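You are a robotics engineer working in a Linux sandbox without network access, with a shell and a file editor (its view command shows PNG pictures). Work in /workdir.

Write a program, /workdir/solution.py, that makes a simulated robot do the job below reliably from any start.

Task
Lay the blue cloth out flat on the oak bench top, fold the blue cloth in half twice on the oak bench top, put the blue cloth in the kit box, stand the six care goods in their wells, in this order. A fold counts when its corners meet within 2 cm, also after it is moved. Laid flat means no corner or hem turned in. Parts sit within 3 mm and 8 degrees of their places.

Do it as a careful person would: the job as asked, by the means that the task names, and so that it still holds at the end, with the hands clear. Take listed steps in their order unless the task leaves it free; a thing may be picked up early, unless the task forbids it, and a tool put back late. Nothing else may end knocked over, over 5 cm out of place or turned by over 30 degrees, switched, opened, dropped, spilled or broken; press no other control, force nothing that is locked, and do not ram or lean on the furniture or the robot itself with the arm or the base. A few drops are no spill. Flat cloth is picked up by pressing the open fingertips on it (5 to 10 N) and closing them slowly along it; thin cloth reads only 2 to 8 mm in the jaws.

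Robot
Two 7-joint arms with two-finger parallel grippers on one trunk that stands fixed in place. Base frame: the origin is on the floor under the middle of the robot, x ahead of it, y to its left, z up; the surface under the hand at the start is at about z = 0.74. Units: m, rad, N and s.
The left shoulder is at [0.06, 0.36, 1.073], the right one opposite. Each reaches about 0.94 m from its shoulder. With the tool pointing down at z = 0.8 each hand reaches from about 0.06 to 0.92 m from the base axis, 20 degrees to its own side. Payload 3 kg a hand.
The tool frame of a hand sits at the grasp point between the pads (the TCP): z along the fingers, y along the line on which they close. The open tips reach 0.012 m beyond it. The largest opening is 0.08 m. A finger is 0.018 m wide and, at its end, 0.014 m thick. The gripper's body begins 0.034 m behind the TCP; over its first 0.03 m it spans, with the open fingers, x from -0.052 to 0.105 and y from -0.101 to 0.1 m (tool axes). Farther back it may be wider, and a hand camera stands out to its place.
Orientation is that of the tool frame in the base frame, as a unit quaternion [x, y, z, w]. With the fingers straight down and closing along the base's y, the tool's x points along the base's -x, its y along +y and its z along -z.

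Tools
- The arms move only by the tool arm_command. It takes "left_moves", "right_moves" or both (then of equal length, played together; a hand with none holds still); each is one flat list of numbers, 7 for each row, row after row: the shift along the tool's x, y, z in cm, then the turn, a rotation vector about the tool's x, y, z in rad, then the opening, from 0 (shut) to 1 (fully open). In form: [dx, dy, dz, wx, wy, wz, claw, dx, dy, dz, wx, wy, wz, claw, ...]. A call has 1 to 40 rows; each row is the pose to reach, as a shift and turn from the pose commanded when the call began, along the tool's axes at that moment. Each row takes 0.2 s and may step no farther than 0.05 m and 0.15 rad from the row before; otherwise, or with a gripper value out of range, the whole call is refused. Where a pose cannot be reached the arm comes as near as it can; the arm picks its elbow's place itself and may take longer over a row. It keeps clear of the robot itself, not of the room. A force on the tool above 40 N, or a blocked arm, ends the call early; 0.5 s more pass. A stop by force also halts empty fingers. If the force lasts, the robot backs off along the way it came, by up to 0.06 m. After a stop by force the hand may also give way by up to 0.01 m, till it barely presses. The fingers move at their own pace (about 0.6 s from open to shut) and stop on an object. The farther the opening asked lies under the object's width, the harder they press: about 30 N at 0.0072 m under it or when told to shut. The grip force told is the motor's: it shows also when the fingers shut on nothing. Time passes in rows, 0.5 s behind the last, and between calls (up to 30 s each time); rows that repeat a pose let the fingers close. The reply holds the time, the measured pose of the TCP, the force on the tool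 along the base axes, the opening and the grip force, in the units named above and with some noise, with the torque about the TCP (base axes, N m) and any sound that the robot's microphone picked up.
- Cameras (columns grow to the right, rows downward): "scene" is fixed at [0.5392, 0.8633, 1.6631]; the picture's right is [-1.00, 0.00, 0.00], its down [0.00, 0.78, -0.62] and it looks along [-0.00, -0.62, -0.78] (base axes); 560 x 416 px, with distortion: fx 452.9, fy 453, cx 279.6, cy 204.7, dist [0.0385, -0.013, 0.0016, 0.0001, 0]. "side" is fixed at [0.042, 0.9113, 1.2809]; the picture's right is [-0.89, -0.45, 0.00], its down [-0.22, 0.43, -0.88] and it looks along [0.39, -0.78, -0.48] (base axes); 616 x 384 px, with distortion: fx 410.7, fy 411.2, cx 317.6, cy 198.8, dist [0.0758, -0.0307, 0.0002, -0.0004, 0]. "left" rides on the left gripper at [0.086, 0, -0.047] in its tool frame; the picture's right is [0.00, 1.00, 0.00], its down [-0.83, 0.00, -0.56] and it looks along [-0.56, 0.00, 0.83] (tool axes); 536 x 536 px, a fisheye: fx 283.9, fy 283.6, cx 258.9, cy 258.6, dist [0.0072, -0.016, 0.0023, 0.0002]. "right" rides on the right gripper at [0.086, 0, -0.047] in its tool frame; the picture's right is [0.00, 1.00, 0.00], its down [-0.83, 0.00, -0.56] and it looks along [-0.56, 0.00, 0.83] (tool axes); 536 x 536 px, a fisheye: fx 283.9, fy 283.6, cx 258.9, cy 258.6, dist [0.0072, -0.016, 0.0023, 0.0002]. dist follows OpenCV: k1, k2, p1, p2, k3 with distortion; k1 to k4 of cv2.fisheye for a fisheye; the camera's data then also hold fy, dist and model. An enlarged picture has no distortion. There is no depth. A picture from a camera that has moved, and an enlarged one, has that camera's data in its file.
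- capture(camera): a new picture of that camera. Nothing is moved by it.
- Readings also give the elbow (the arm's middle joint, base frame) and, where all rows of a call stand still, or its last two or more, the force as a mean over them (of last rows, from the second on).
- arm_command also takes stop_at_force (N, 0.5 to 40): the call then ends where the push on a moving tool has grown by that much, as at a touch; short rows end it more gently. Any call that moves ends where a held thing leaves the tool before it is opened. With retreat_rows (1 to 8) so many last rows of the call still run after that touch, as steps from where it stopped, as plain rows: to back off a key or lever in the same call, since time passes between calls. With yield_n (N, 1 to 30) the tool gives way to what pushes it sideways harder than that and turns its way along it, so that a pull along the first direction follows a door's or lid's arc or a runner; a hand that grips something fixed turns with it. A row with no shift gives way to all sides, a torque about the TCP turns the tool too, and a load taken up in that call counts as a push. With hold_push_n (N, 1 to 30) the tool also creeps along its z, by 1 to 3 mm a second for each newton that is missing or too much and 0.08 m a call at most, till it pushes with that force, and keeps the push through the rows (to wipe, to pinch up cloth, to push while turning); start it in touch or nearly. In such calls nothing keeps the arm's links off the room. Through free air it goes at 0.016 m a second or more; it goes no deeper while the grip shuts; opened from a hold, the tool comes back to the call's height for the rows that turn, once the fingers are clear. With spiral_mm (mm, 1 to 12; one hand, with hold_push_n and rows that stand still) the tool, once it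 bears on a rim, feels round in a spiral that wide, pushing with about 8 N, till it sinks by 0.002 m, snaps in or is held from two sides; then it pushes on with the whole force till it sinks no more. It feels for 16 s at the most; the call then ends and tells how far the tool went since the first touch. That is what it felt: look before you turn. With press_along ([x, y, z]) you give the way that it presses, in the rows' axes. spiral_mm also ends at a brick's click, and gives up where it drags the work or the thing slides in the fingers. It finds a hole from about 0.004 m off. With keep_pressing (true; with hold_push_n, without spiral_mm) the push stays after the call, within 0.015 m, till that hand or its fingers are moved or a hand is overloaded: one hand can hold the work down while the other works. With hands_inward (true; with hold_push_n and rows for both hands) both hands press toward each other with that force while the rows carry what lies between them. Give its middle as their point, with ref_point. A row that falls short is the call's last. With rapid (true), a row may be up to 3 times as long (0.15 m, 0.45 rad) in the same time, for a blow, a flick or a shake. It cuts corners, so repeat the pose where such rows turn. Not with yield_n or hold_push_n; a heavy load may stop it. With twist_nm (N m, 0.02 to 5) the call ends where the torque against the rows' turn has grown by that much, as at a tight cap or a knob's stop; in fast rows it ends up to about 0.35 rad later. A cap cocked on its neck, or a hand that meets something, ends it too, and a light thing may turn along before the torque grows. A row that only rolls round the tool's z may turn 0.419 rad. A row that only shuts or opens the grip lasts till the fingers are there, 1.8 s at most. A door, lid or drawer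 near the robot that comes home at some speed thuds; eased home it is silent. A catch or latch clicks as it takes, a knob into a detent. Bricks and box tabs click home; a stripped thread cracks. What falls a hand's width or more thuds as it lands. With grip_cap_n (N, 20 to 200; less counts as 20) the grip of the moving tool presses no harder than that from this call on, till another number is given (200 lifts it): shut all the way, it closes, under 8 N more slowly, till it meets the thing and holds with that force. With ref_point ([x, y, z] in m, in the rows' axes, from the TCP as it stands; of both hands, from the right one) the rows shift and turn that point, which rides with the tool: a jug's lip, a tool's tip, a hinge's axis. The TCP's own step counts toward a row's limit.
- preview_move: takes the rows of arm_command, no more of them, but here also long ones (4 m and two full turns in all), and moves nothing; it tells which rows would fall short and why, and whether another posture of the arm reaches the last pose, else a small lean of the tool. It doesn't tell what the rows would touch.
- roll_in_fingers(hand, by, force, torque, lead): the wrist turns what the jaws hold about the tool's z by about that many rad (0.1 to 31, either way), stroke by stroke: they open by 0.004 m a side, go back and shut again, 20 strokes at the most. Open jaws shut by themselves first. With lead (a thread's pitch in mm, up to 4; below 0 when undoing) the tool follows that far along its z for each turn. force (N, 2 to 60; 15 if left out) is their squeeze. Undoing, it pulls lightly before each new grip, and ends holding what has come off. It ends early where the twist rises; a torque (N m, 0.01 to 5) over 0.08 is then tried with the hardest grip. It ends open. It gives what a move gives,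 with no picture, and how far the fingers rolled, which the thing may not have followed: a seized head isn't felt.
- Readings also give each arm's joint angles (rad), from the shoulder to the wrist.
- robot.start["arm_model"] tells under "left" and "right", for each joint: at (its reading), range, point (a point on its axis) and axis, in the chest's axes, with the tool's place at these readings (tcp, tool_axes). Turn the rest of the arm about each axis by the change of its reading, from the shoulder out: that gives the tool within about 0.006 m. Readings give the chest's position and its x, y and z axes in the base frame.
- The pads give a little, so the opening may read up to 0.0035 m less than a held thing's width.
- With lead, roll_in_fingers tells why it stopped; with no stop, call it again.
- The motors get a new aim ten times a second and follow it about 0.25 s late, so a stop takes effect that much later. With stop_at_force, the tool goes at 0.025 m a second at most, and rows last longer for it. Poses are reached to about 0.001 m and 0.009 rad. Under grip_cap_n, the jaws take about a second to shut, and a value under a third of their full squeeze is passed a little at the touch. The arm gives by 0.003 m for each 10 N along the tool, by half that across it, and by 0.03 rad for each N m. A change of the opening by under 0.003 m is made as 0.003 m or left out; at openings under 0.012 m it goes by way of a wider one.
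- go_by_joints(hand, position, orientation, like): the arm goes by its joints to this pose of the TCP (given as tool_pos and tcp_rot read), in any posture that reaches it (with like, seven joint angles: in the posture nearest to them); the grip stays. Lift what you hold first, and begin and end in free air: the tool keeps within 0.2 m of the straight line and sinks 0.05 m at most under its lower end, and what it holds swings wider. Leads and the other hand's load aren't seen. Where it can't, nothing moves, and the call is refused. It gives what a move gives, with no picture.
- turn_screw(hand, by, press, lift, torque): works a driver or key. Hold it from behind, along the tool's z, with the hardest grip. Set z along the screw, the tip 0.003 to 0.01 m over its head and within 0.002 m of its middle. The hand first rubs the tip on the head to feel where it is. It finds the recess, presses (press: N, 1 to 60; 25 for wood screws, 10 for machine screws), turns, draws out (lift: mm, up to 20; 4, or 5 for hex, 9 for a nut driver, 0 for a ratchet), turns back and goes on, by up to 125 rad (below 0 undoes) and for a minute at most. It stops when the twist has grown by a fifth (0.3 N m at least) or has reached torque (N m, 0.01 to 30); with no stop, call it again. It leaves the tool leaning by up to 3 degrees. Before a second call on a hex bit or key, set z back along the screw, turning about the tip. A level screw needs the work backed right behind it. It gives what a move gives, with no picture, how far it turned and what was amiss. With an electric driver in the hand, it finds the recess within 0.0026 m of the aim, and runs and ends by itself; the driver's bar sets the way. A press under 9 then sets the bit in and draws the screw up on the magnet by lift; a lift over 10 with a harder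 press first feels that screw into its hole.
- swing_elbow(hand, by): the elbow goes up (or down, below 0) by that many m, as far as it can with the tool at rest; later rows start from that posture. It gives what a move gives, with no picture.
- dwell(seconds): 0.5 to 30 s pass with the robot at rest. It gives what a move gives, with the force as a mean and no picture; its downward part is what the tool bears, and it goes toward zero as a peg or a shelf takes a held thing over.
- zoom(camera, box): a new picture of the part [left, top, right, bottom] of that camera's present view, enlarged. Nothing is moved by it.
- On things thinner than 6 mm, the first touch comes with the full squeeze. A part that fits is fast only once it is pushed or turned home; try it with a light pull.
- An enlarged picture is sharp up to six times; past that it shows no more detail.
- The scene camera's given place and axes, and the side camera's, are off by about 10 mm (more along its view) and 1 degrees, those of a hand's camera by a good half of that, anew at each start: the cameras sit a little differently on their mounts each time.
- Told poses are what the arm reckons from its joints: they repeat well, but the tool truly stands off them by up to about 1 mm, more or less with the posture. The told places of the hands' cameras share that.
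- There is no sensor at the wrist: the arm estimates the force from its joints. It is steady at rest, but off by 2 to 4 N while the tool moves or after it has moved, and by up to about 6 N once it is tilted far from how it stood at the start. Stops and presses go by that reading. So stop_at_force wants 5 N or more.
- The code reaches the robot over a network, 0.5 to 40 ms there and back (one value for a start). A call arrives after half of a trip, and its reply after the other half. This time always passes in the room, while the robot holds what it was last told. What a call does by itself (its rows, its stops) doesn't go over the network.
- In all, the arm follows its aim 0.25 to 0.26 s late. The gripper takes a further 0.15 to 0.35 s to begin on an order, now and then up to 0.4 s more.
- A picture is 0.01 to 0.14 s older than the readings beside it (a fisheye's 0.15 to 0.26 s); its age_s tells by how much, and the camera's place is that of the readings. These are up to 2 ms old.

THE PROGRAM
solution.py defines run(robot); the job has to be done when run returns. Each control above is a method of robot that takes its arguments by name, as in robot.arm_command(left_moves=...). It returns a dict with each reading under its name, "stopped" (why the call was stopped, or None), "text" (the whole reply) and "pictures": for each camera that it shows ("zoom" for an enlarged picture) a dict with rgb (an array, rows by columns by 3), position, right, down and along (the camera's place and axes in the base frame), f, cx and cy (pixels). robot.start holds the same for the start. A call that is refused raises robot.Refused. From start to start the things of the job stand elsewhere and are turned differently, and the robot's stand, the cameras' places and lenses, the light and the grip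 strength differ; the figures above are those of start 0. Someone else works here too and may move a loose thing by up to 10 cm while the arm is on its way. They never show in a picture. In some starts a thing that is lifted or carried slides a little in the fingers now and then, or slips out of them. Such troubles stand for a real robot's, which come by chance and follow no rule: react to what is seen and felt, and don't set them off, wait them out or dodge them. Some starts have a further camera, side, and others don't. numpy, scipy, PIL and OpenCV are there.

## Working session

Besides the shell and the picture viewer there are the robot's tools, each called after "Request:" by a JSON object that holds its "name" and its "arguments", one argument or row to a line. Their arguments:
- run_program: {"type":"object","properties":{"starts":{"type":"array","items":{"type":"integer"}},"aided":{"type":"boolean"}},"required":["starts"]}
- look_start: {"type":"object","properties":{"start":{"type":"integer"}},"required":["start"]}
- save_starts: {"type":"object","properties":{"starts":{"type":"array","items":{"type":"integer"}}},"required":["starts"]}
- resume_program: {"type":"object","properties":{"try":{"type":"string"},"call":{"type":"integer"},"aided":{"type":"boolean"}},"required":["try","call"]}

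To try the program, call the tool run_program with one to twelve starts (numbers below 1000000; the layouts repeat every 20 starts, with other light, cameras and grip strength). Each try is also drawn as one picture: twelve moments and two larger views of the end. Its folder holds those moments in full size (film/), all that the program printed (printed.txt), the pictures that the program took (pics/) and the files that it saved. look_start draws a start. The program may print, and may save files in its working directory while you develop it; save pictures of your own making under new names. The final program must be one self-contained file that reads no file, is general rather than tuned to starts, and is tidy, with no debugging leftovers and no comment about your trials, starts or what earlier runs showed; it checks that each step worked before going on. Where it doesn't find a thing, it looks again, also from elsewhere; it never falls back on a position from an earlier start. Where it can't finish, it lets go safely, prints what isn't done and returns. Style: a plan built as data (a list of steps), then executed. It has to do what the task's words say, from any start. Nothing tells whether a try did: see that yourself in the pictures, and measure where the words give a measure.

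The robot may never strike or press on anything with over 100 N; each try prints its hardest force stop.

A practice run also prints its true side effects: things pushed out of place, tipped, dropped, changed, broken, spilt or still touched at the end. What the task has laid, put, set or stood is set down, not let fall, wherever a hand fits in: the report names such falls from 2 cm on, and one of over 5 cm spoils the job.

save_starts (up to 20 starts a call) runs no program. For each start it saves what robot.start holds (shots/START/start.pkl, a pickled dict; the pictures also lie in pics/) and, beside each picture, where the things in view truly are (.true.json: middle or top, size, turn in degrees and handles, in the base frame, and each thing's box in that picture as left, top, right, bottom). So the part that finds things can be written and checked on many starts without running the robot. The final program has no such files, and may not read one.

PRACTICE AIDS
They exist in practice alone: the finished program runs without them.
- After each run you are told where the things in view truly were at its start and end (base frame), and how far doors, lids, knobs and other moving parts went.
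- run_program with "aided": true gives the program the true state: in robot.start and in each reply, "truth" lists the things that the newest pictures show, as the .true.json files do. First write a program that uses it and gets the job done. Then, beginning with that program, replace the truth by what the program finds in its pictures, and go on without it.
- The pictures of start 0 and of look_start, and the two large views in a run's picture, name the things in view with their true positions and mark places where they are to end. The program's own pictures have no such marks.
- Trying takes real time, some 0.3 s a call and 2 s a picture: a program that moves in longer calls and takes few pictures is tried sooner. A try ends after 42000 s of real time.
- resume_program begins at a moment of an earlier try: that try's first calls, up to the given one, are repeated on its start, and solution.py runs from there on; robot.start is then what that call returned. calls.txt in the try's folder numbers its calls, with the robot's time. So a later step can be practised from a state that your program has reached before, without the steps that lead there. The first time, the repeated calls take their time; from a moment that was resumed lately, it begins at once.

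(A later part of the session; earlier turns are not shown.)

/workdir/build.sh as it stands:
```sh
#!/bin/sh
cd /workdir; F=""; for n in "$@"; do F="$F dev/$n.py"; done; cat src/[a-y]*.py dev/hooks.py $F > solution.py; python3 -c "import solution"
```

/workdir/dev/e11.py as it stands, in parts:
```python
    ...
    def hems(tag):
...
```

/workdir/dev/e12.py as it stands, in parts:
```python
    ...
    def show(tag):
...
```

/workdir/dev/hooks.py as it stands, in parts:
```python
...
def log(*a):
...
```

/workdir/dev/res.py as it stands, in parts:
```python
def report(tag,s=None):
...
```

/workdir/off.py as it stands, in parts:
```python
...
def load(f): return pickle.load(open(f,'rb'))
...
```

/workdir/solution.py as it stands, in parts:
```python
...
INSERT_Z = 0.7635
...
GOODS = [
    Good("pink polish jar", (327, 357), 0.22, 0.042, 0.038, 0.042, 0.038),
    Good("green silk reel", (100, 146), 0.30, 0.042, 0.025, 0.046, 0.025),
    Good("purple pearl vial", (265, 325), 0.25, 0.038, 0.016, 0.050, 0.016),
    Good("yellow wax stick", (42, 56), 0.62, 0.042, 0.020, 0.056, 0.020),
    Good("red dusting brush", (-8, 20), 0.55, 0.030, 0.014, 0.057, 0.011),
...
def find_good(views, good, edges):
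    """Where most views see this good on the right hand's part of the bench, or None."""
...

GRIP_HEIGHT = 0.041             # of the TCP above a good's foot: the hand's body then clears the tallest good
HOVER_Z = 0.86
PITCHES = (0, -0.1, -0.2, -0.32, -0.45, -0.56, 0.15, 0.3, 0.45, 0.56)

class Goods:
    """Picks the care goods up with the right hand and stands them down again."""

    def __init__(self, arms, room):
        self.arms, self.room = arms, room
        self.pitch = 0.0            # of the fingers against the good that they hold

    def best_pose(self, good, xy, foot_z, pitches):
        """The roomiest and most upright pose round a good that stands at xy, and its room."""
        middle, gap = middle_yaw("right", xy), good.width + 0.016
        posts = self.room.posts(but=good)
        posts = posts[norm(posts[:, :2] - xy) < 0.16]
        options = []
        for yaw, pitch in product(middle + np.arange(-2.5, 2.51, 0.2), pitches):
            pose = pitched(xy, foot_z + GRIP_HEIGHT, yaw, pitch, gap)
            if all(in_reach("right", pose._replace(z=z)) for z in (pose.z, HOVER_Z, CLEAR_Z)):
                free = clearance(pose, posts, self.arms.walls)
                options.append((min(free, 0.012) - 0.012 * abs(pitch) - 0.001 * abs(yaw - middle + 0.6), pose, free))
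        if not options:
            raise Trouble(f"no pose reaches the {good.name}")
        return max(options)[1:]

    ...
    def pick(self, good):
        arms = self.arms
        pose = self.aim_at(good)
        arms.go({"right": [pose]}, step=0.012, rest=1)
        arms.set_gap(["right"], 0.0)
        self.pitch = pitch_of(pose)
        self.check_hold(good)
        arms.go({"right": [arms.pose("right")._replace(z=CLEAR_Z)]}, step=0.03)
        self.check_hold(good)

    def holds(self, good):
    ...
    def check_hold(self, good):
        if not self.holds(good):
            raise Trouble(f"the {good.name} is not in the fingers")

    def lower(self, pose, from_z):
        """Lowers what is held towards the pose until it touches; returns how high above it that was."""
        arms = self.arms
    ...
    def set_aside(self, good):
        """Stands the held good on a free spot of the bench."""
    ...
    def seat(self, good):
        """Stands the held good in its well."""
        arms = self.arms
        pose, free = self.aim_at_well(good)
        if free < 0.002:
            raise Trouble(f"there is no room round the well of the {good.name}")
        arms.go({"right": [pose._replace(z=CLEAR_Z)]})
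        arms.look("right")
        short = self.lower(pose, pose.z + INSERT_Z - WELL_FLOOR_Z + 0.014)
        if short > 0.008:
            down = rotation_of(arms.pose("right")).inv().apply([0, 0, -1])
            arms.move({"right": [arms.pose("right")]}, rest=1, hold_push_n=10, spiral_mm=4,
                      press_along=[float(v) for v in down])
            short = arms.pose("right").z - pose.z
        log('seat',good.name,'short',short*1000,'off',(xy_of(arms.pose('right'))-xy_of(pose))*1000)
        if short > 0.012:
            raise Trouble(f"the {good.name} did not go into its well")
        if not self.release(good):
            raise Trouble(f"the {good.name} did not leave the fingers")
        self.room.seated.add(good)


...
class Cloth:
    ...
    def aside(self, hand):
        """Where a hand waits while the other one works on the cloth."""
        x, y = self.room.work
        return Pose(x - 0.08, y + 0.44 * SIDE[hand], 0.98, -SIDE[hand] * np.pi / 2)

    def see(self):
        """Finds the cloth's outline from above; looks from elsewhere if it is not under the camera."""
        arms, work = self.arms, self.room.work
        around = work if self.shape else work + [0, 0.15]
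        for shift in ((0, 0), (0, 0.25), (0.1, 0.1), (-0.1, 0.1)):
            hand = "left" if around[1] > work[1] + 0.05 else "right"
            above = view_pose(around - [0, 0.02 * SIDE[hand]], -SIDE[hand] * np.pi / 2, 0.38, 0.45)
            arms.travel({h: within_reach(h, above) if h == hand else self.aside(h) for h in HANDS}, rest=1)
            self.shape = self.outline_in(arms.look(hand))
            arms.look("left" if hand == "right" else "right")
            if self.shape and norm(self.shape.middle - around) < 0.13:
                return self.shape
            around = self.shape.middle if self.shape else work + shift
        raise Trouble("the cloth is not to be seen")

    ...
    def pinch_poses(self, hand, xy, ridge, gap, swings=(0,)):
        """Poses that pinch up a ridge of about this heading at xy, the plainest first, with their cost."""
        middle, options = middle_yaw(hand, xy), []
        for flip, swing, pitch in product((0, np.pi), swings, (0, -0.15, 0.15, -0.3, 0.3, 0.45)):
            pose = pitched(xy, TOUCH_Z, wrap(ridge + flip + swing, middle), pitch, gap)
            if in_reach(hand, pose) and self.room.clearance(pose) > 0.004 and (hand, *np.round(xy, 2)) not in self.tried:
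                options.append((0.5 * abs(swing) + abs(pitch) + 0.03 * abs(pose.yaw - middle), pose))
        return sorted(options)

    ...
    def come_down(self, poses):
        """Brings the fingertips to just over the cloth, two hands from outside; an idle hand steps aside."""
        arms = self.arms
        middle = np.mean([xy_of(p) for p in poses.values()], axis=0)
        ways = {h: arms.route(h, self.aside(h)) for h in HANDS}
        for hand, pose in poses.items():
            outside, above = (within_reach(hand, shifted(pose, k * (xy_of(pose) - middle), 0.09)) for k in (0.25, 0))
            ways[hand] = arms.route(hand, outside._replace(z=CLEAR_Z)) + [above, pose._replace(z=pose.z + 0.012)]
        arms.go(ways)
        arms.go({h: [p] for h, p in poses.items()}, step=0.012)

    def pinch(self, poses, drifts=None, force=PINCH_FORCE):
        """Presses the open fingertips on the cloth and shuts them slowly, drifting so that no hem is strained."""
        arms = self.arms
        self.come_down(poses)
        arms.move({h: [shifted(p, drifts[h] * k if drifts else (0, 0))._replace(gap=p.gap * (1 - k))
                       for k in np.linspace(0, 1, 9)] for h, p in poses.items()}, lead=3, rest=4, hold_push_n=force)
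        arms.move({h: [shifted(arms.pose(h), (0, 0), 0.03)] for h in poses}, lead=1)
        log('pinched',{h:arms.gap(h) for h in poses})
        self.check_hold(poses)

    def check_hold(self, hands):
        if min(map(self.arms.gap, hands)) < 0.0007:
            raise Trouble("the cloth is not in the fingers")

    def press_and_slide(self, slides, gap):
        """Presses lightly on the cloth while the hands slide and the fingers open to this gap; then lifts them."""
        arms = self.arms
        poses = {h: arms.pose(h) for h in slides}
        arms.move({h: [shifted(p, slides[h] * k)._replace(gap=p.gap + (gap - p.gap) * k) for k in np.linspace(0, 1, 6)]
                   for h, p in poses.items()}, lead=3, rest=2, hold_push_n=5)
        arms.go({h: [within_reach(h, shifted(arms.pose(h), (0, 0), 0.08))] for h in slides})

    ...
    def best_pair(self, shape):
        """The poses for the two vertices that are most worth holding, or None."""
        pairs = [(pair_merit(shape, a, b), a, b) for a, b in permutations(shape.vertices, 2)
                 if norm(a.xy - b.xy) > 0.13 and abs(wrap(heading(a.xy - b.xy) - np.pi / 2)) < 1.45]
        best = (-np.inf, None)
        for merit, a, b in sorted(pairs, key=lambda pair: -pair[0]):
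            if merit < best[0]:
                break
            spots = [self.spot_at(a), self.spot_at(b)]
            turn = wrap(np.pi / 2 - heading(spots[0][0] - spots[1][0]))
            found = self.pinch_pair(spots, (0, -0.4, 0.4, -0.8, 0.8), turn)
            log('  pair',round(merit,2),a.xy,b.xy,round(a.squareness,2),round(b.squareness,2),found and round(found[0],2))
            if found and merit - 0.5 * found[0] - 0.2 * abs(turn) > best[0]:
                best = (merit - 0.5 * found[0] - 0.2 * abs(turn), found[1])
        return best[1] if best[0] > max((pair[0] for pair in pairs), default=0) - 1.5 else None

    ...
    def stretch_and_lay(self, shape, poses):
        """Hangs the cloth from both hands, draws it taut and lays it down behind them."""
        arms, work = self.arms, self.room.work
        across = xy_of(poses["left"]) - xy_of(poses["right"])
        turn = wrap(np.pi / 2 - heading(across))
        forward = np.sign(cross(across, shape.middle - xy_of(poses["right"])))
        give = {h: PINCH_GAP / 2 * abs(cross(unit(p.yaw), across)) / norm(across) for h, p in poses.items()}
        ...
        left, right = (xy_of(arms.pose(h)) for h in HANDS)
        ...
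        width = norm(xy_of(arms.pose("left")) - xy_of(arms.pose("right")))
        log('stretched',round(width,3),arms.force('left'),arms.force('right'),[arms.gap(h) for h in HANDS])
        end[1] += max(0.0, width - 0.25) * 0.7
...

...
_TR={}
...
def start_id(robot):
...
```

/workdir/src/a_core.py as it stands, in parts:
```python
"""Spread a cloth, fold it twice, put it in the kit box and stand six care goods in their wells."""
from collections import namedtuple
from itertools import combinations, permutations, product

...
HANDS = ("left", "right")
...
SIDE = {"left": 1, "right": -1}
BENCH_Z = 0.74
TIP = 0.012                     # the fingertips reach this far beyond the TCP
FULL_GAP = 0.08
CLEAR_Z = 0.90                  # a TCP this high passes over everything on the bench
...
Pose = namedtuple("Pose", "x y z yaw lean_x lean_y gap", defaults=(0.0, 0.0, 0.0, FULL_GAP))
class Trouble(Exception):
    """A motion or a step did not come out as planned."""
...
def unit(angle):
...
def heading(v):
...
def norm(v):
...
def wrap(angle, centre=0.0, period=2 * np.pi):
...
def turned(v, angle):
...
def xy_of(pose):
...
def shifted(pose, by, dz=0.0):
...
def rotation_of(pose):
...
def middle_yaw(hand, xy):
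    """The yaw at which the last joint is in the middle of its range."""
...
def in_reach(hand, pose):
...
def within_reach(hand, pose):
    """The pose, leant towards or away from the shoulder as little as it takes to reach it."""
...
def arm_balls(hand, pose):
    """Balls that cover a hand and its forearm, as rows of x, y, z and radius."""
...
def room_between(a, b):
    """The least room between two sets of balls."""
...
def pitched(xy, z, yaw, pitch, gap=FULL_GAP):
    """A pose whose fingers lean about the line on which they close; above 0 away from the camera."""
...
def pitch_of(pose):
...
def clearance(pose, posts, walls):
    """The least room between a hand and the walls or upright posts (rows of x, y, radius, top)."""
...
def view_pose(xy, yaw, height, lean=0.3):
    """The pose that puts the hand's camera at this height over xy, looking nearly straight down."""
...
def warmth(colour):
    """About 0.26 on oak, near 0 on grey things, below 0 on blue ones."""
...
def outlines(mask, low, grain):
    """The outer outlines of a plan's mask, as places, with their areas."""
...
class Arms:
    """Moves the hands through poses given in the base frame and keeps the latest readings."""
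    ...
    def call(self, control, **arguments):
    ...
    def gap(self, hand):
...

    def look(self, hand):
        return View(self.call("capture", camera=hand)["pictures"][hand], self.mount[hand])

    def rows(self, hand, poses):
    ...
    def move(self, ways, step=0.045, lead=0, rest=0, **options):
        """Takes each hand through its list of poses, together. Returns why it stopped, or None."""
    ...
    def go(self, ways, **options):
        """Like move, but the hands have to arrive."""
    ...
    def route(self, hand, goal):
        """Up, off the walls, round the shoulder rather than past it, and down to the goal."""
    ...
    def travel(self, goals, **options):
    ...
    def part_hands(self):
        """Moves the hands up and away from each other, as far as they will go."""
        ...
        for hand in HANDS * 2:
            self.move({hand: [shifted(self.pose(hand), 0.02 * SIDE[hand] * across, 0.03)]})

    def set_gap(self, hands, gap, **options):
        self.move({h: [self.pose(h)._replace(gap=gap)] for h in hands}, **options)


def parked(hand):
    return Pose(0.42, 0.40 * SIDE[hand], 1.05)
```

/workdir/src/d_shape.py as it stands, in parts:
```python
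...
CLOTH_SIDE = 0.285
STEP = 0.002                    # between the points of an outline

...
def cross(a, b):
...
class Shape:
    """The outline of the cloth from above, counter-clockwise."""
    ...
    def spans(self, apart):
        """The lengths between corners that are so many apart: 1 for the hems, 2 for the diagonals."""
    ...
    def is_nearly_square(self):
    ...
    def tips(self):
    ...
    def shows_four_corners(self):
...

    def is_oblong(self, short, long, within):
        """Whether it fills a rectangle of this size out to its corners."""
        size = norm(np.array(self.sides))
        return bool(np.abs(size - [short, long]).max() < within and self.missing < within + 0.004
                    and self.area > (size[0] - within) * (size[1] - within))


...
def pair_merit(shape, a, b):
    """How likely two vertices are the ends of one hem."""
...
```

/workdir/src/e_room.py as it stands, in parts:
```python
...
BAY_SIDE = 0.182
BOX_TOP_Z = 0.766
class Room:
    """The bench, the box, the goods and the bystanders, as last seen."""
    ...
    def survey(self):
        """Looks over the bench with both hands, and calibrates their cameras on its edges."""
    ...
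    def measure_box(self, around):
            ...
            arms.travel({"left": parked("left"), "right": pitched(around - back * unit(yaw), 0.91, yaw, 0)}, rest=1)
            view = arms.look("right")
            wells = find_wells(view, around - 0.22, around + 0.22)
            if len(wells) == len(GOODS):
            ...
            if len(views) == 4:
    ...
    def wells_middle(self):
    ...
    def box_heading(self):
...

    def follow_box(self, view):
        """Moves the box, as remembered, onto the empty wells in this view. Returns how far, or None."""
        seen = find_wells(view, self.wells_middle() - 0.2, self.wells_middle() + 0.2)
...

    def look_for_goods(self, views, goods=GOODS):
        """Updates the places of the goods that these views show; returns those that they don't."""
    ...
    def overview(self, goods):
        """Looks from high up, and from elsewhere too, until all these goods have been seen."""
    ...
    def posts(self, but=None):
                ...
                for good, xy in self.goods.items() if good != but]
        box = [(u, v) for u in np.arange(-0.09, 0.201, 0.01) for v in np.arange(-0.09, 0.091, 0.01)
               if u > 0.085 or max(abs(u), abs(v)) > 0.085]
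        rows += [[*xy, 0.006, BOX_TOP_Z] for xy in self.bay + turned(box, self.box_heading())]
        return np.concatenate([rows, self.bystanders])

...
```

```bash
cd /workdir && cp -r src src_old && cat > src/g_cloth.py <<'EOF'


# ---------------------------------------------------------------- handling the cloth

TOUCH_Z = BENCH_Z + TIP + 0.006     # of the TCP, just short of pressing on the cloth
PINCH_GAP = 0.044
BLUNT = 0.0095                      # a corner that falls this short is turned in
SWINGS = (0, -0.4, 0.4, -0.8, 0.8)


class Cloth:
    """Looks at the cloth, pinches it and lets it go."""

    def __init__(self, arms, room):
        self.arms, self.room = arms, room
        self.shape = None
        self.shunned = []           # hands and places at which a pinch has just failed

    def outline_in(self, view, grain=0.001):
        room = self.room
        low, high = room.edges[[0, 2]] + 0.003, room.edges[[1, 3]] - 0.003
        plan = view.plan(low, high, BENCH_Z + 0.002, grain)
        blue = ((warmth(plan) < -0.02) & (plan[..., 1] > plan[..., 0])).astype(np.uint8)
        box = room.bay + turned([(-0.11, -0.11), (-0.11, 0.11), (0.22, 0.11), (0.22, -0.11)], room.box_heading())
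        in_box = cv2.fillConvexPoly(np.zeros_like(blue), np.int32((box - low)[:, ::-1] / grain), 1)
        blue &= (in_box == 0) | (plan[..., 1] > 1.28 * plan[..., 0] + 3)
        found = outlines(cv2.morphologyEx(blue, cv2.MORPH_OPEN, np.ones((3, 3))), low, grain)
        outline, area = max(found, key=lambda f: f[1], default=(None, 0.0))
        return Shape(outline) if area > 0.004 else None

    def aside(self, hand):
        """Where a hand waits while the other one works on the cloth."""
        x, y = self.room.work
        return Pose(x - 0.08, y + 0.44 * SIDE[hand], 0.98, -SIDE[hand] * np.pi / 2)

    def see(self, around=None):
        """Finds the cloth's outline from above; looks from elsewhere if it is not under the camera."""
        arms, work = self.arms, self.room.work
        if around is None:
            around = work if self.shape else work + [0, 0.15]
        for shift in ((0, 0), (0, 0.25), (0, -0.25), (0.15, 0.1), (-0.1, 0.1)):
            hand = "left" if around[1] > work[1] + 0.05 else "right"
            above = view_pose(around - [0, 0.02 * SIDE[hand]], -SIDE[hand] * np.pi / 2, 0.38, 0.45)
            arms.travel({h: within_reach(h, above) if h == hand else self.aside(h) for h in HANDS}, rest=1)
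            self.shape = self.outline_in(arms.look(hand))
            if self.shape and norm(self.shape.middle - around) < 0.13:
                return self.shape
            around = self.shape.middle if self.shape else work + shift
        raise Trouble("the cloth is not to be seen")

    def pinch_poses(self, hand, xy, ridge, gap, swings=(0,)):
        """Poses that pinch up a ridge of about this heading at xy, the plainest first, with their cost."""
        middle, options = middle_yaw(hand, xy), []
        shunned = any(h == hand and norm(xy - place) < 0.01 for h, place in self.shunned)
        for flip, swing, pitch in product((0, np.pi), swings, (0, -0.15, 0.15, -0.3, 0.3, 0.45)):
            pose = pitched(xy, TOUCH_Z, wrap(ridge + flip + swing, middle), pitch, gap)
            if in_reach(hand, pose) and self.room.clearance(pose) > 0.004 and not shunned:
                options.append((0.5 * abs(swing) + abs(pitch) + 0.03 * abs(pose.yaw - middle), pose))
        return sorted(options)

    def pinch_one(self, hand, *spot):
        options = self.pinch_poses(hand, *spot)
        if not options:
            raise Trouble(f"the {hand} hand cannot reach the cloth")
        return {hand: options[0][1]}

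    def pinch_pair(self, spots, swings=(0,), turn=0.0):
        """The cost of poses for both hands that leave room between the arms, and the poses (None if there are none)."""
        options = [[(cost, pose, arm_balls(hand, pose)) for cost, pose in self.pinch_poses(hand, *spot, swings)
                    if abs(pose.yaw + turn - middle_yaw(hand, self.room.work + [0, 0.12 * SIDE[hand]])) < 2.3]
                   for hand, spot in zip(HANDS, spots)]
        for left, right in sorted(product(*options), key=lambda pair: pair[0][0] + pair[1][0]):
            if room_between(left[2], right[2]) > 0.029:
                return left[0] + right[0], dict(left=left[1], right=right[1])
        return np.inf, None

    def come_down(self, poses):
        """Brings the fingertips to just over the cloth, two hands from outside; an idle hand steps aside."""
        if not poses:
            raise Trouble("the hands cannot both reach the cloth")
        arms, middle = self.arms, middle_of(poses)
        self.shunned += [(h, xy_of(p)) for h, p in poses.items()]
        ways = {h: arms.route(h, self.aside(h)) for h in HANDS}
        for hand, pose in poses.items():
            outside, above = (within_reach(hand, shifted(pose, k * (xy_of(pose) - middle), 0.09)) for k in (0.25, 0))
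            ways[hand] = arms.route(hand, outside._replace(z=CLEAR_Z)) + [above, pose._replace(z=pose.z + 0.012)]
        arms.go(ways)
        arms.go({h: [p] for h, p in poses.items()}, step=0.012)

    def pinch(self, poses, drifts=None, force=7):
        """Presses the open fingertips on the cloth and shuts them slowly, drifting so that no hem is strained."""
        arms = self.arms
        self.come_down(poses)
        arms.move({h: [shifted(p, drifts[h] * k if drifts else (0, 0))._replace(gap=p.gap * (1 - k))
                       for k in np.linspace(0, 1, 9)] for h, p in poses.items()}, lead=3, rest=6, hold_push_n=force)
        self.lift(poses, 0.03)
        self.check_hold(poses)

    def gather(self, poses):
        """Pushes up an arch of cloth and shuts the fingers on it once they are off the bench, so that it stays upright."""
        arms = self.arms
        self.come_down(poses)
        arms.move({h: [p] for h, p in poses.items()}, rest=5, hold_push_n=9)
        arms.move({h: [p._replace(z=arms.pose(h).z, gap=gap) for gap in np.linspace(p.gap, 0.028, 4)]
                   for h, p in poses.items()}, lead=2, rest=5, hold_push_n=9)
        self.lift(poses, 0.016, step=0.006, rest=1)
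        arms.set_gap(poses, 0.0)
        self.check_hold(poses)

    def lift(self, hands, height, **options):
        self.arms.move({h: [shifted(self.arms.pose(h), (0, 0), height)] for h in hands}, **options)

    def check_hold(self, hands):
        log('hold',{h:self.arms.gap(h) for h in hands})
        if min(map(self.arms.gap, hands)) < 0.0007:
            raise Trouble("the cloth is not in the fingers")
        self.shunned = []

    def press_and_slide(self, slides, gap):
        """Presses lightly on the cloth while the hands slide and the fingers open to this gap; then lifts them."""
        arms = self.arms
        poses = {h: arms.pose(h) for h in slides}
        arms.move({h: [shifted(p, slides[h] * k)._replace(gap=p.gap + (gap - p.gap) * k) for k in np.linspace(0, 1, 6)]
                   for h, p in poses.items()}, lead=3, rest=2, hold_push_n=5)
        self.rise(slides)
        self.shunned = []

    def rise(self, hands):
        self.arms.go({h: [within_reach(h, shifted(self.arms.pose(h), (0, 0), 0.08))] for h in hands}, step=0.025)

    def carry(self, poses, stations, width=None):
        """The ways of one hand, or of two as a pair, through stations (middle, height over the bench, turn so far)."""
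        ways = {hand: [] for hand in poses}
        for (middle, height, turn), (hand, pose) in product(stations, poses.items()):
            offset = xy_of(pose) - middle_of(poses)
            xy = middle + turned(offset * width / 2 / norm(offset) if width else offset, turn)
            moved = Pose(*xy, BENCH_Z + height, pose.yaw + turn, *turned(pose[4:6], turn), 0.0)
            ways[hand].append(within_reach(hand, moved))
        return ways

    def let_go(self):
        """Lowers the cloth if it hangs from a hand, opens the fingers and takes the hands away."""
        arms = self.arms
        holding = [h for h in HANDS if arms.asked_gap[h] == 0 and arms.gap(h) > 0.0007]
        if holding:
            arms.move({h: [within_reach(h, arms.pose(h)._replace(z=min(arms.pose(h).z, BENCH_Z + 0.05)))] for h in holding})
            arms.set_gap(holding, 0.04)
        arms.part_hands()


def middle_of(poses):
    return np.mean([xy_of(pose) for pose in poses.values()], axis=0)


# ---------------------------------------------------------------- spreading the cloth

class Spreader:
    """Works on the cloth until it lies flat."""

    def __init__(self, cloth):
        self.cloth, self.arms, self.room = cloth, cloth.arms, cloth.room
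        self.strokes = 0            # along the diagonals, since it was last laid down
        self.was_blunt = False

    def spread(self, rounds=30):
        self.strokes = 0
        for done in range(rounds):
            shape = self.cloth.see()
            report(done,shape)
            if self.strokes >= 2 and shape.is_flat(0.011 + 0.0005 * done):
                return
            try:
                self.improve(shape)
            except Trouble as trouble:
                print("while spreading the cloth:", trouble)
                log('TROUBLE',trouble)
                self.cloth.let_go()
        raise Trouble("the cloth does not lie flat")

    def improve(self, shape):
        """Smooths a nearly square cloth; else hangs it by two corners, turning it over if a tip stays tucked under."""
        poses, over = None, False
        if shape.is_nearly_square():
            worst = max(shape.tips(), key=lambda tip: tip.short)
            blunt = worst.short > BLUNT
            if worst.short < 0.016 and self.strokes < (2 if blunt else 4) and shape.shows_four_corners():
                self.strokes += 1
                log('SMOOTH')
                return self.smooth(shape)
            over = blunt and (self.strokes > 0 or self.was_blunt)
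            self.was_blunt = blunt and not over
            hem = sorted(shape.corners, key=lambda v: v.xy[0] * (worst.xy[0] - shape.centre[0]))[:2]
            poses = self.cloth.pinch_pair([spot_at(v) for v in sorted(hem, key=lambda v: -v.xy[1])], SWINGS)[1]
        self.strokes = 0
        poses = poses or self.best_pair(shape)
        log('LAY' if poses else 'TOW',over,[np.array(p[:4]) for p in (poses or {}).values()])
        return self.stretch_and_lay(shape, poses, over) if poses else self.tow(shape)

    def best_pair(self, shape):
        """The poses for the two vertices that are most worth holding, or None."""
        pairs = [(pair_merit(shape, a, b), a, b) for a, b in permutations(shape.vertices, 2)
                 if norm(a.xy - b.xy) > 0.13 and abs(wrap(heading(a.xy - b.xy) - np.pi / 2)) < 1.45]
        best = (max((pair[0] for pair in pairs), default=0) - 1.5, None)
        for merit, a, b in sorted(pairs, key=lambda pair: -pair[0]):
            if merit < best[0]:
                break
            spots = [spot_at(a), spot_at(b)]
            turn = wrap(np.pi / 2 - heading(spots[0][0] - spots[1][0]))
            cost, poses = self.cloth.pinch_pair(spots, SWINGS, turn)
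            best = max(best, (merit - 0.5 * cost - 0.2 * abs(turn), poses), key=lambda option: option[0])
        return best[1]

    def tow(self, shape):
        """Drags the cloth to the work square; from the box's side, or if it is there already, it goes through the air."""
        cloth, way = self.cloth, self.room.work - shape.middle
        hand = "right" if way[1] > 0.12 else "left"
        aloft = hand == "right" or norm(way) < 0.05
        ahead = shape.points[np.argmax((shape.points - shape.middle) @ way
                                       - 3 * np.abs(cross(shape.points - shape.middle, way)))]
        share = 0.7 if aloft or shape.area > 0.4 * CLOTH_SIDE ** 2 else 0.1
        xy = shape.middle + share * (ahead - shape.middle)
        poses = cloth.pinch_one(hand, xy, heading(way), 0.05, (0, -0.5, 0.5, -1.0, 1.0))
        cloth.pinch(poses)
        if aloft:
            stations = [(xy, 0.30, 0), (self.room.work + [0.13, 0], 0.28, 0), (self.room.work - [0.13, 0], 0.03, 0)]
        else:
            stations = [(xy + way, 0.045, 0), (xy + way, 0.03, 0)]
        self.arms.go(cloth.carry(poses, stations))
        self.arms.set_gap([hand], 0.05)

    def stretch_and_lay(self, shape, poses, over):
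        """Hangs the cloth from both hands, draws it taut and lays it down behind them, the other way up if `over`."""
        arms, cloth = self.arms, self.cloth
        across = xy_of(poses["left"]) - xy_of(poses["right"])
        turn = wrap(np.pi / 2 - heading(across))
        way = np.array([np.sign(cross(across, shape.middle - middle_of(poses))) * (-1 if over else 1), 0])
        give = {h: SIDE[h] * PINCH_GAP / 2 * abs(cross(unit(p.yaw), across)) / norm(across) for h, p in poses.items()}
        cloth.pinch(poses, {h: -give[h] * across / norm(across) * (norm(across) > 0.2) for h in HANDS})
        middle, end = middle_of(poses), self.room.work + way * (CLOTH_SIDE / 2 - 0.03)
        start = end - 0.33 * way + [0, 0.02]
        arms.go(cloth.carry(poses, [(middle + (start - middle) * k ** 2, 0.10 + 0.21 * k ** 0.5, turn * k)
                                    for k in np.linspace(0.1, 1, 5)], arms.span()))
        arms.move(cloth.carry(poses, [(start, 0.31, turn)], 0.35), step=0.005, stop_at_force=6)
        log('stretched',round(arms.span(),3))
        end[1] += max(0.0, arms.span() - 0.25) * 0.7
        slope = ((0, 0.29), (0.35, 0.235), (0.92, 0.035), (1, 0.03 if over else TOUCH_Z - BENCH_Z))
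        arms.go(cloth.carry(poses, [(start + (end - start) * k, height, turn) for k, height in slope], arms.span()),
                step=0.035)
        if over:
            arms.set_gap(HANDS, PINCH_GAP)
            cloth.rise(HANDS)
        else:
            cloth.press_and_slide({h: 0.015 * way + [0, give[h]] for h in HANDS}, PINCH_GAP)

    def smooth(self, shape):
        """Strokes two opposite tips outward, presses them down and draws their diagonal straight."""
        self.diagonal = int(np.argmin(shape.spans(2)[:2])) if self.strokes == 1 else None
        ends = [shape.corners[i].xy for i in range(4)]
        diagonals = [sorted(ends[i::2], key=lambda xy: -xy[1]) for i in (0, 1)]
        if self.strokes == 1:
            left, right = min(diagonals, key=lambda d: norm(d[0] - d[1]))
        else:
            left, right = min(diagonals, key=lambda d: abs((d[0] - d[1]) @ self.stroked))
        outward = self.stroked = unit(heading(left - right))
        poses = self.cloth.pinch_pair([(left - 0.05 * outward, heading(outward), 0.0),
                                       (right + 0.05 * outward, heading(outward), 0.0)], SWINGS)[1]
        self.cloth.come_down(poses)
        self.arms.go({h: [shifted(p, SIDE[h] * outward * reach, -0.002) for reach in (0, 0.029)]
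                      for h, p in poses.items()}, step=0.008)
        slack = max(CLOTH_SIDE * np.sqrt(2) - norm(left - right), 0.0)
        self.cloth.press_and_slide({h: SIDE[h] * outward * (slack / 2 + 0.003) for h in HANDS}, 0.0)


def spot_at(vertex):
    """Where to pinch a vertex of the outline, the heading of the ridge, and the opening."""
    inset = np.clip(0.027 / np.tan(vertex.angle / 2), 0.02, 0.035)
    return vertex.xy + inset * unit(vertex.inward), vertex.inward, PINCH_GAP


# ---------------------------------------------------------------- folding the cloth and putting it away

class Folder:
    """Folds the flat cloth twice and draws it into the box."""

    def __init__(self, cloth):
        self.cloth, self.arms, self.room = cloth, cloth.arms, cloth.room

    def hang_and_lay(self, poses, ridge, end, way, sweep, drop=0.0):
        """Lifts the cloth by the ridge until both halves hang, and lays them down together, the fold leading."""
        arms, cloth = self.arms, self.cloth
        turn = wrap(heading(way) + np.pi / 2 - ridge, 0, np.pi)
        start = end - way * (sweep + 0.13)
        arms.go(cloth.carry(poses, [(middle_of(poses), 0.17, 0), (start, 0.17, turn)]), step=0.025, rest=2)
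        cloth.check_hold(poses)
        hang(arms,poses,start,way)
        arms.go(cloth.carry(poses, [(start, 0.16-drop, turn), (end - 0.13 * way, 0.105, turn),
                                    (end - 0.015 * way, 0.03, turn), (end, 0.021, turn)]), step=0.025)
        if drop:
            arms.set_gap(poses, 0.03)
            arms.go({h: [shifted(arms.pose(h), way * 0.03, 0.02)] for h in poses}, step=0.02)
        else: arms.set_gap(poses, 0.02)
        cloth.rise(poses)

    def fold_first(self):
        cloth = self.cloth
        centre, lines = cloth.shape.middle_lines()
        line = max(lines, key=lambda line: abs(line[1]))
        line = line * np.sign(line[1]) * (1 - 0.044 / norm(line))
        poses = cloth.pinch_pair([(centre + SIDE[h] * line / 2, heading(line), FULL_GAP if V.get('gather') else PINCH_GAP) for h in HANDS])[1]
        (cloth.gather if V.get('gather') else cloth.pinch)(poses)
        self.hang_and_lay(poses, heading(line), self.room.work - [0.085, 0], unit(np.pi), 0.13, 0 if V.get('gather') else .01)
        shape = cloth.see(); report('f1',shape)
        if not shape.is_oblong(CLOTH_SIDE / 2, CLOTH_SIDE, 0.012):
            raise Trouble("the halves do not lie on each other")

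    def fold_second(self):
        cloth, bay = self.cloth, self.room.bay
        centre, lines = cloth.shape.middle_lines()
        ridge = heading(min(lines, key=norm))
        poses = cloth.pinch_one("left", centre, ridge, FULL_GAP)
        cloth.gather(poses)
        end = np.array([bay[0], max(bay[1] + BAY_SIDE / 2 + 0.08, 0.0)])
        self.hang_and_lay(poses, ridge, end, unit(-np.pi / 2), 0.16)
        shape = cloth.see(end + [0, 0.06]); report('f2',shape)
        if not shape.is_oblong(CLOTH_SIDE / 2, CLOTH_SIDE / 2, 0.012):
            raise Trouble("the quarters do not lie on each other")

    def stow(self, deep=0.022, gap=0.034):
        """Scoops up the pack's fold with the right hand and draws the pack over the rim into the box."""
        arms, cloth, room = self.arms, self.cloth, self.room
        shape = cloth.shape
        room.look_at_box()
        into = unit(room.box_heading())
        a, b = sorted((corner.xy for corner in shape.corners), key=lambda xy: xy @ into)[2:]
        way = unit(wrap(heading(a - b) + np.pi / 2, heading(into), np.pi))
        edge = shape.points[np.abs(cross(shape.points - (a + b) / 2, way)) < 0.01]
        xy = (a + b) / 2 + way * (((edge - (a + b) / 2) @ way).max() - deep + gap / 2)
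        turn = wrap(heading(into) - heading(way))
        stations = [(xy + 0.015 * way, 0.055, 0)] + [
            (room.bay + into * along, height, turn)
            for along, height in ((-0.11, 0.067), (-0.02, 0.067), (0.045, 0.028), (0.062, 0.023))]
        options = [(min(room.goods_clearance(p) for p in cloth.carry({"right": pose}, stations)["right"]), cost, pose)
                   for cost, pose in cloth.pinch_poses("right", xy, heading(way) + np.pi / 2, gap)]
        if not options:
            raise Trouble("the right hand cannot reach the pack")
        pose = min(options, key=lambda option: option[1] - 50 * min(option[0], 0.015))[2]
        poses = {"right": shifted(pose, (0, 0), 0.004)}
        cloth.pinch(poses, {"right": -way * gap / 2}, force=6)
        arms.go(cloth.carry(poses, stations), step=0.02)
        arms.set_gap(poses, 0.024)
        cloth.rise(poses)
        self.check_stowed()

    def check_stowed(self):
        room = self.room
        room.look_at_box()
        shape = self.cloth.see(room.bay); report('box',shape)
        if np.abs(turned(shape.points - room.bay, -room.box_heading())).max() > BAY_SIDE / 2:
            raise Trouble("the cloth is not inside the box")
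        if not shape.is_oblong(CLOTH_SIDE / 2, CLOTH_SIDE / 2, 0.014):
            raise Trouble("the cloth has not stayed folded")
EOF
python3 - <<'EOF'
s=open('/workdir/src/g_cloth.py').read()
s=s.replace('''        self.diagonal = int(np.argmin(shape.spans(2)[:2])) if self.strokes == 1 else None
        ends = [shape.corners[i].xy for i in range(4)]
        diagonals = [sorted(ends[i::2], key=lambda xy: -xy[1]) for i in (0, 1)]
''','''        diagonals = [sorted((corner.xy for corner in shape.corners[i::2]), key=lambda xy: -xy[1]) for i in (0, 1)]
''').replace('''        self.was_blunt = False

    def spread''','''        self.stroked = None         # the direction of the last one
        self.was_blunt = False

    def spread''').replace("BLUNT = 0.0095                      # a corner that falls this short is turned in\n","")
open('/workdir/src/g_cloth.py','w').write(s)
s=open('/workdir/src/d_shape.py').read()
s=s.replace("STEP = 0.002  ","BLUNT = 0.0095                  # a corner that falls this short is turned in\nSTEP = 0.002  ")
s=s.replace('''    def is_oblong(self''','''    def middle_lines(self):
        """The middle of the four corners, and the two lines that join the middles of opposite hems."""
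        places = np.array([corner.xy for corner in self.corners])
        middles = (places + np.roll(places, -1, 0)) / 2
        return places.mean(0), middles[:2] - middles[2:]

    def is_flat(self, slack):
        """Whether all four tips show, and no hem or diagonal is short by more than this."""
        return (self.is_nearly_square() and self.shows_four_corners() and max(tip.short for tip in self.tips()) < BLUNT
                and self.spans(1).min() > CLOTH_SIDE - slack and self.spans(2).min() > np.sqrt(2) * (CLOTH_SIDE - slack)
                and self.area > 0.93 * CLOTH_SIDE ** 2)

    def is_oblong(self''').replace("return bool(np.abs(size - [short, long]).max() < within and","return bool(len(self.vertices) >= 4 and np.abs(size - [short, long]).max() < within\n                    and").replace("self.missing < within + 0.004\n                    and self.area","self.missing < within + 0.004 and self.area")
open('/workdir/src/d_shape.py','w').write(s)
s=open('/workdir/src/a_core.py').read()
s=s.replace('''    def look(self, hand):''','''    def span(self):
        return norm(xy_of(self.pose("left")) - xy_of(self.pose("right")))

    def look(self, hand):''')
s=s.replace('''            self.move({hand: [shifted(self.pose(hand), 0.02 * SIDE[hand] * across, 0.03)]})
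''','''            self.move({hand: [shifted(self.pose(hand), 0.02 * SIDE[hand] * across, 0.03)]})
        for hand in HANDS:
            self.unwind(hand)

    def unwind(self, hand):
        """Brings an arm that has twisted itself back to the kind of posture in which it began."""
        like = self.robot.start[hand + "_joint angles"]
        if np.abs(np.subtract(self.readings[hand + "_joint angles"], like))[[2, 4]].max() > 1.3:
            self.move({hand: [self.pose(hand)._replace(z=1.0)]})
            goal = parked(hand)
            with suppress(Trouble):
                self.call("go_by_joints", hand=hand, position=list(goal[:3]), like=list(like),
                          orientation=rotation_of(goal).as_quat().tolist())
''').replace("from collections import namedtuple\n","from collections import Counter, namedtuple\nfrom contextlib import suppress\nfrom functools import partial\n")
open('/workdir/src/a_core.py','w').write(s)
EOF
python3 - <<'EOF'
import glob,pickle,numpy as np
np.set_printoptions(precision=2,suppress=True,linewidth=200)
for run in sorted(glob.glob('/workdir/runs/011_start*')):
    for h in('left','right'):
        q=np.array([pickle.load(open(f,'rb'))['st'][h+'_joint angles'] for f in sorted(glob.glob(run+'/snap*.pkl'))[::2]])
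        if len(q): print(run[-10:],h,q[0,[2,4]],q[:,[2,4]].min(0),q[:,[2,4]].max(0))
EOF
```

```text
011_start0 left [ 0.09 -0.02] [ 0.02 -0.62] [0.83 0.27]
011_start0 right [-0.04  0.  ] [-0.59 -0.48] [0.35 0.23]
011_start1 left [0.1  0.01] [-0.15 -0.68] [0.88 0.2 ]
011_start1 right [0.01 0.  ] [-0.88 -0.4 ] [0.24 0.45]
11_start13 left [ 0.1  -0.01] [ 0.01 -0.67] [0.84 0.25]
11_start13 right [0.08 0.02] [-0.66 -0.4 ] [0.22 0.46]
11_start16 left [0.11 0.01] [-0.25 -0.42] [0.62 0.12]
11_start16 right [0.04 0.03] [-0.58 -0.44] [0.34 0.14]
011_start2 left [ 0.14 -0.01] [-0.11 -0.97] [1.86 0.43]
011_start2 right [0.01 0.01] [-0.32 -0.41] [0.5  0.13]
011_start3 left [ 0.05 -0.  ] [-0.   -0.92] [1.84 0.24]
011_start3 right [0.13 0.04] [-0.47 -0.4 ] [0.24 0.17]
011_start4 left [ 0.1  -0.04] [ 0.01 -0.56] [0.81 0.25]
011_start4 right [-0.  0.] [-0.68 -0.4 ] [0.23 0.39]
011_start5 left [0.09 0.01] [-0.08 -0.41] [0.58 0.2 ]
011_start5 right [0.12 0.04] [-0.26 -0.42] [0.56 0.06]
```

```bash
cd /workdir && python3 - <<'EOF'
s=open('src/g_cloth.py').read()
s=s.replace('''        if around is None:
            around =''','''        for hand in HANDS:
            arms.unwind(hand)
        if around is None:
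            around =''')
open('src/g_cloth.py','w').write(s)
s=open('src/a_core.py').read()
s=s.replace('''        for hand in HANDS:
            self.unwind(hand)

''','''
''')
open('src/a_core.py','w').write(s)

s=open('src/e_room.py').read()
s=s.replace('''    def follow_box(self, view):
        """Moves the box, as remembered, onto the empty wells in this view. Returns how far, or None."""''','''    def follow_box(self, view, least=1):
        """Moves the box, as remembered, onto the empty wells in this view. Returns how far, or None if too few show."""''')
s=s.replace('''        if not options:
            return None
        _, turn, pairs = max(options)
''','''        _, turn, pairs = max(options, default=(0, 0, []))
        if len(pairs) < least:
            return None
''')
s=s.replace('''    def look_for_goods(self''','''    def look_at_box(self):
        """Finds the box again while its wells are empty."""
        for yaw, height in ((np.pi / 2, 0.26), (0.0, 0.36), (np.pi, 0.36)):
            self.arms.travel({"right": within_reach("right", view_pose(self.wells_middle(), yaw, height))}, rest=1)
            if self.follow_box(self.arms.look("right"), least=4) is not None:
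                return
        raise Trouble("the box is not to be seen")

    def look_for_goods(self''')
s=s.replace('''        box = [(u, v) for u in np.arange(-0.09, 0.201, 0.01) for v in np.arange(-0.09, 0.091, 0.01)
               if u > 0.085 or max(abs(u), abs(v)) > 0.085]
        rows += [[*xy, 0.006, BOX_TOP_Z] for xy in self.bay + turned(box, self.box_heading())]
''','''        for u, v in product(np.arange(-0.09, 0.201, 0.01), np.arange(-0.09, 0.091, 0.01)):
            rim = max(-u, abs(v), u - 0.11) > 0.085
            if rim or u > 0.085:
                rows.append([*(self.bay + turned((u, v), self.box_heading())), 0.006, BOX_TOP_Z if rim else INSERT_Z])
''')
s+='''
    def goods_clearance(self, pose):
        posts = self.posts()
        return clearance(pose, posts[posts[:, 3] > BOX_TOP_Z], self.arms.walls)

    def in_cloths_way(self, xy):
        """Whether a good there would stand on the work square, or between it and the box."""
        return xy[1] > self.work[1] - 0.26 or (abs(xy[0] - self.bay[0]) < 0.12 and xy[1] > self.bay[1] - 0.09)
'''
open('src/e_room.py','w').write(s)

s=open('src/f_goods.py').read()
s=s.replace('''GRIP_HEIGHT = 0.041             # of the TCP above a good's foot: the hand's body then clears the tallest good
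''','')
s=s.replace('''class Goods:''','''def grip_height(good, pitch):
    """Of the TCP above a good's foot: on its body, yet high enough for the fingertips to clear the box."""
    return max(0.035, good.height - 0.030) + 0.007 * abs(pitch)


class Goods:''')
s=s.replace("foot_z + GRIP_HEIGHT","foot_z + grip_height(good, pitch)")
s=s.replace('''        arms.look("right")
        short = self.lower''','''        short = self.lower''')
s=s.replace("if free < 0.002:","if free < 0.0005:")
s+='''
    def take(self, good):
        if not self.holds(good):
            if self.room.overview([good]):
                raise Trouble(f"the {good.name} is not to be seen")
            self.pick(good)

    def clear_away(self, good):
        """Stands the good aside if it is in the cloth's way."""
        room = self.room
        if good not in room.goods or room.in_cloths_way(room.goods[good]):
            room.overview([g for g in GOODS if g == good or g not in room.goods])
        if good in room.goods and room.in_cloths_way(room.goods[good]):
            self.take(good)
            self.set_aside(good)

    def stand_in_well(self, good):
        self.room.seated.discard(good)
        if not self.holds(good):
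            self.room.overview([g for g in GOODS if g not in self.room.seated])
        self.take(good)
        self.seat(good)

    def let_go(self):
        """Stands a held good down on the bench; else opens the fingers and rises."""
        arms = self.arms
        arms.move({"right": [arms.pose("right")._replace(z=max(arms.pose("right").z, CLEAR_Z))]}, step=0.03)
        if self.taken and self.holds(self.taken):
            self.set_aside(self.taken)
        arms.unwind("right")

    def check_all(self):
        """Looks into the box once more."""
        room = self.room
        self.arms.travel({"right": within_reach("right", view_pose(room.wells_middle() + [-0.05, 0], 0.0, 0.26))}, rest=1)
        view = self.arms.look("right")
        places = {good: find_good([view], good, room.edges) for good in GOODS}
        log('check',{g.name:None if xy is None else np.round((xy-room.wells[g])*1000) for g,xy in places.items()})
'''
s=s.replace('''        self.pitch = 0.0            # of the fingers against the good that they hold
''','''        self.taken = None           # the good last gripped
        self.pitch = 0.0            # of the fingers against it
''').replace("self.pitch = pitch_of(pose)","self.taken, self.pitch = good, pitch_of(pose)")
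s=s.replace('''        self.room.seated.discard(good)
        if not self.holds(good):
            self.room.overview([g for g in GOODS if g not in self.room.seated])
        self.take(good)
''','''        self.take(good)
''').replace('''        if not self.holds(good):
            if self.room.overview([good]):
                raise Trouble(f"the {good.name} is not to be seen")
            self.pick(good)
''','''        if not (self.taken == good and self.holds(good)):
            if good in self.room.overview([g for g in GOODS if g not in self.room.seated]):
                raise Trouble(f"the {good.name} is not to be seen")
            self.pick(good)
''').replace('''        room = self.room
        if good not in room.goods or room.in_cloths_way(room.goods[good]):
            room.overview([g for g in GOODS if g == good or g not in room.goods])
        if good in room.goods and room.in_cloths_way(room.goods[good]):
''','''        room = self.room
        if good not in room.goods and room.overview([good]):
            raise Trouble(f"the {good.name} is not to be seen")
        if room.in_cloths_way(room.goods[good]):
''')
open('src/f_goods.py','w').write(s)
EOF
cat > src/h_plan.py <<'EOF'


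# ---------------------------------------------------------------- the plan

# undo: how to let go after a failure; back: how many steps earlier to begin again; vital: later steps depend on it
Step = namedtuple("Step", "name action undo tries back vital", defaults=(3, 0, True))


def make_plan(arms):
    room = Room(arms)
    goods, cloth = Goods(arms, room), Cloth(arms, room)
    spreader, folder = Spreader(cloth), Folder(cloth)
    return [
        Step("look over the bench", room.survey, arms.part_hands),
        *[Step(f"get the {good.name} out of the cloth's way", partial(goods.clear_away, good), goods.let_go,
               tries=5, vital=False) for good in GOODS],
        Step("lay the cloth out flat", spreader.spread, cloth.let_go, tries=2),
        Step("fold the cloth in half", folder.fold_first, cloth.let_go, tries=5, back=1),
        Step("fold the cloth in half again", folder.fold_second, cloth.let_go, tries=4, back=2),
        Step("put the cloth in the kit box", folder.stow, cloth.let_go, tries=3, back=3),
        *[Step(f"stand the {good.name} in its well", partial(goods.stand_in_well, good), goods.let_go,
               tries=6, vital=False) for good in GOODS],
        Step("check the box", goods.check_all, goods.let_go, vital=False),
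    ]


def execute(plan):
    """Takes the steps in their order, repeating those that fail. Returns the names of those not done."""
    failures, skipped, index = Counter(), [], 0
    while index < len(plan):
        step = plan[index]
        log('STEP',step.name,'call',_N[0]); TAG[0]='see_'+'-'.join(step.name.split()[:3:2]+step.name.split()[-1:])
        try:
            step.action()
            index += 1
        except Trouble as trouble:
            print(f"could not {step.name}: {trouble}")
            log('FAILED',trouble)
            with suppress(Trouble):
                step.undo()
            failures[index] += 1
            if failures[index] < step.tries and not (step.back and V.get('once')):
                index -= step.back
            elif step.vital and not V.get('once'):
                break
            else:
                skipped.append(step)
                index += 1
    return [step.name for step in skipped + plan[index:]]


def run(robot):
    arms = Arms(robot)
    left_undone = execute(make_plan(arms))
    with suppress(Trouble):
        arms.travel({hand: parked(hand) for hand in HANDS})
    print("not done: " + "; ".join(left_undone) if left_undone else "the job is done")
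EOF
cat > dev/full.py <<'EOF'
V={}
def hang(arms,poses,start,way):
    arms.look(list(poses)[-1])
    if 'blue cloth' in _TR:
        c=np.array(_TR['blue cloth']['own_corners']); log('hang',np.int32(np.c_[turned(c[:,:2]-start,-heading(way)),c[:,2]-BENCH_Z-.17]*1000).tolist())
_survey=Room.survey
def _s(self):
    _survey(self); log('edges',self.edges,'bay',self.bay,'work',self.work)
Room.survey=_s
def topple(robot):
    a=Arms(robot); room=Room(a); room.survey(); G=Goods(a,room); R='right'; rng=np.random.default_rng(start_id(robot))
    order=sorted(GOODS,key=lambda g:-room.goods[g][1])
    for k,g in enumerate(order):
        TAG[0]='top'; G.take(g); xy=np.array([room.work[0]-.08+.11*(k%3),.10-.11*(k//3)]); yaw=middle_yaw(R,xy)+rng.uniform(-1.2,1.2)
        p=pitched(xy,BENCH_Z+.07,yaw,.75,0.); a.travel({R:p}); a.set_gap([R],.07); a.go({R:[shifted(a.pose(R),(0,0),.06)]}); a.call('dwell',seconds=2)
        TAG[0]='lying'; a.travel({R:view_pose(xy,yaw,.25)},rest=1); a.look(R); xy=np.array(_TR[g.name]['centre'][:2]); room.goods[g]=xy
        a.travel({R:view_pose(xy,yaw,.17)},rest=1); a.look(R); log('LYING',_TR[g.name])
    log('CALL',_N[0])
_run=run
def run(robot):
    sid=start_id(robot); V.update(gather=sid%2,once=1)
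    if sid in(7,12): return topple(robot)
    _run(robot)
    for g in GOODS: t=_TR[g.name]; log('END',g.name,t['centre'],t.get('tilt'))
EOF
./build.sh res full && python3 -m pyflakes solution.py 2>&1 | head; grep -n "def free_spot" -A14 src/f_goods.py | head -5
```

```text
python3.13: No module named pyflakes
114:    def free_spot(self, good):
115-        """A place on the bench, away from the cloth's square, where the good is easy to take again."""
116-        room = self.room
117-        spots = np.array(list(product(np.arange(room.edges[0] + 0.04, room.edges[1] - 0.12, 0.01),
118-                                      np.arange(room.edges[2] + 0.13, room.bay[1] + 0.02, 0.01))))
```

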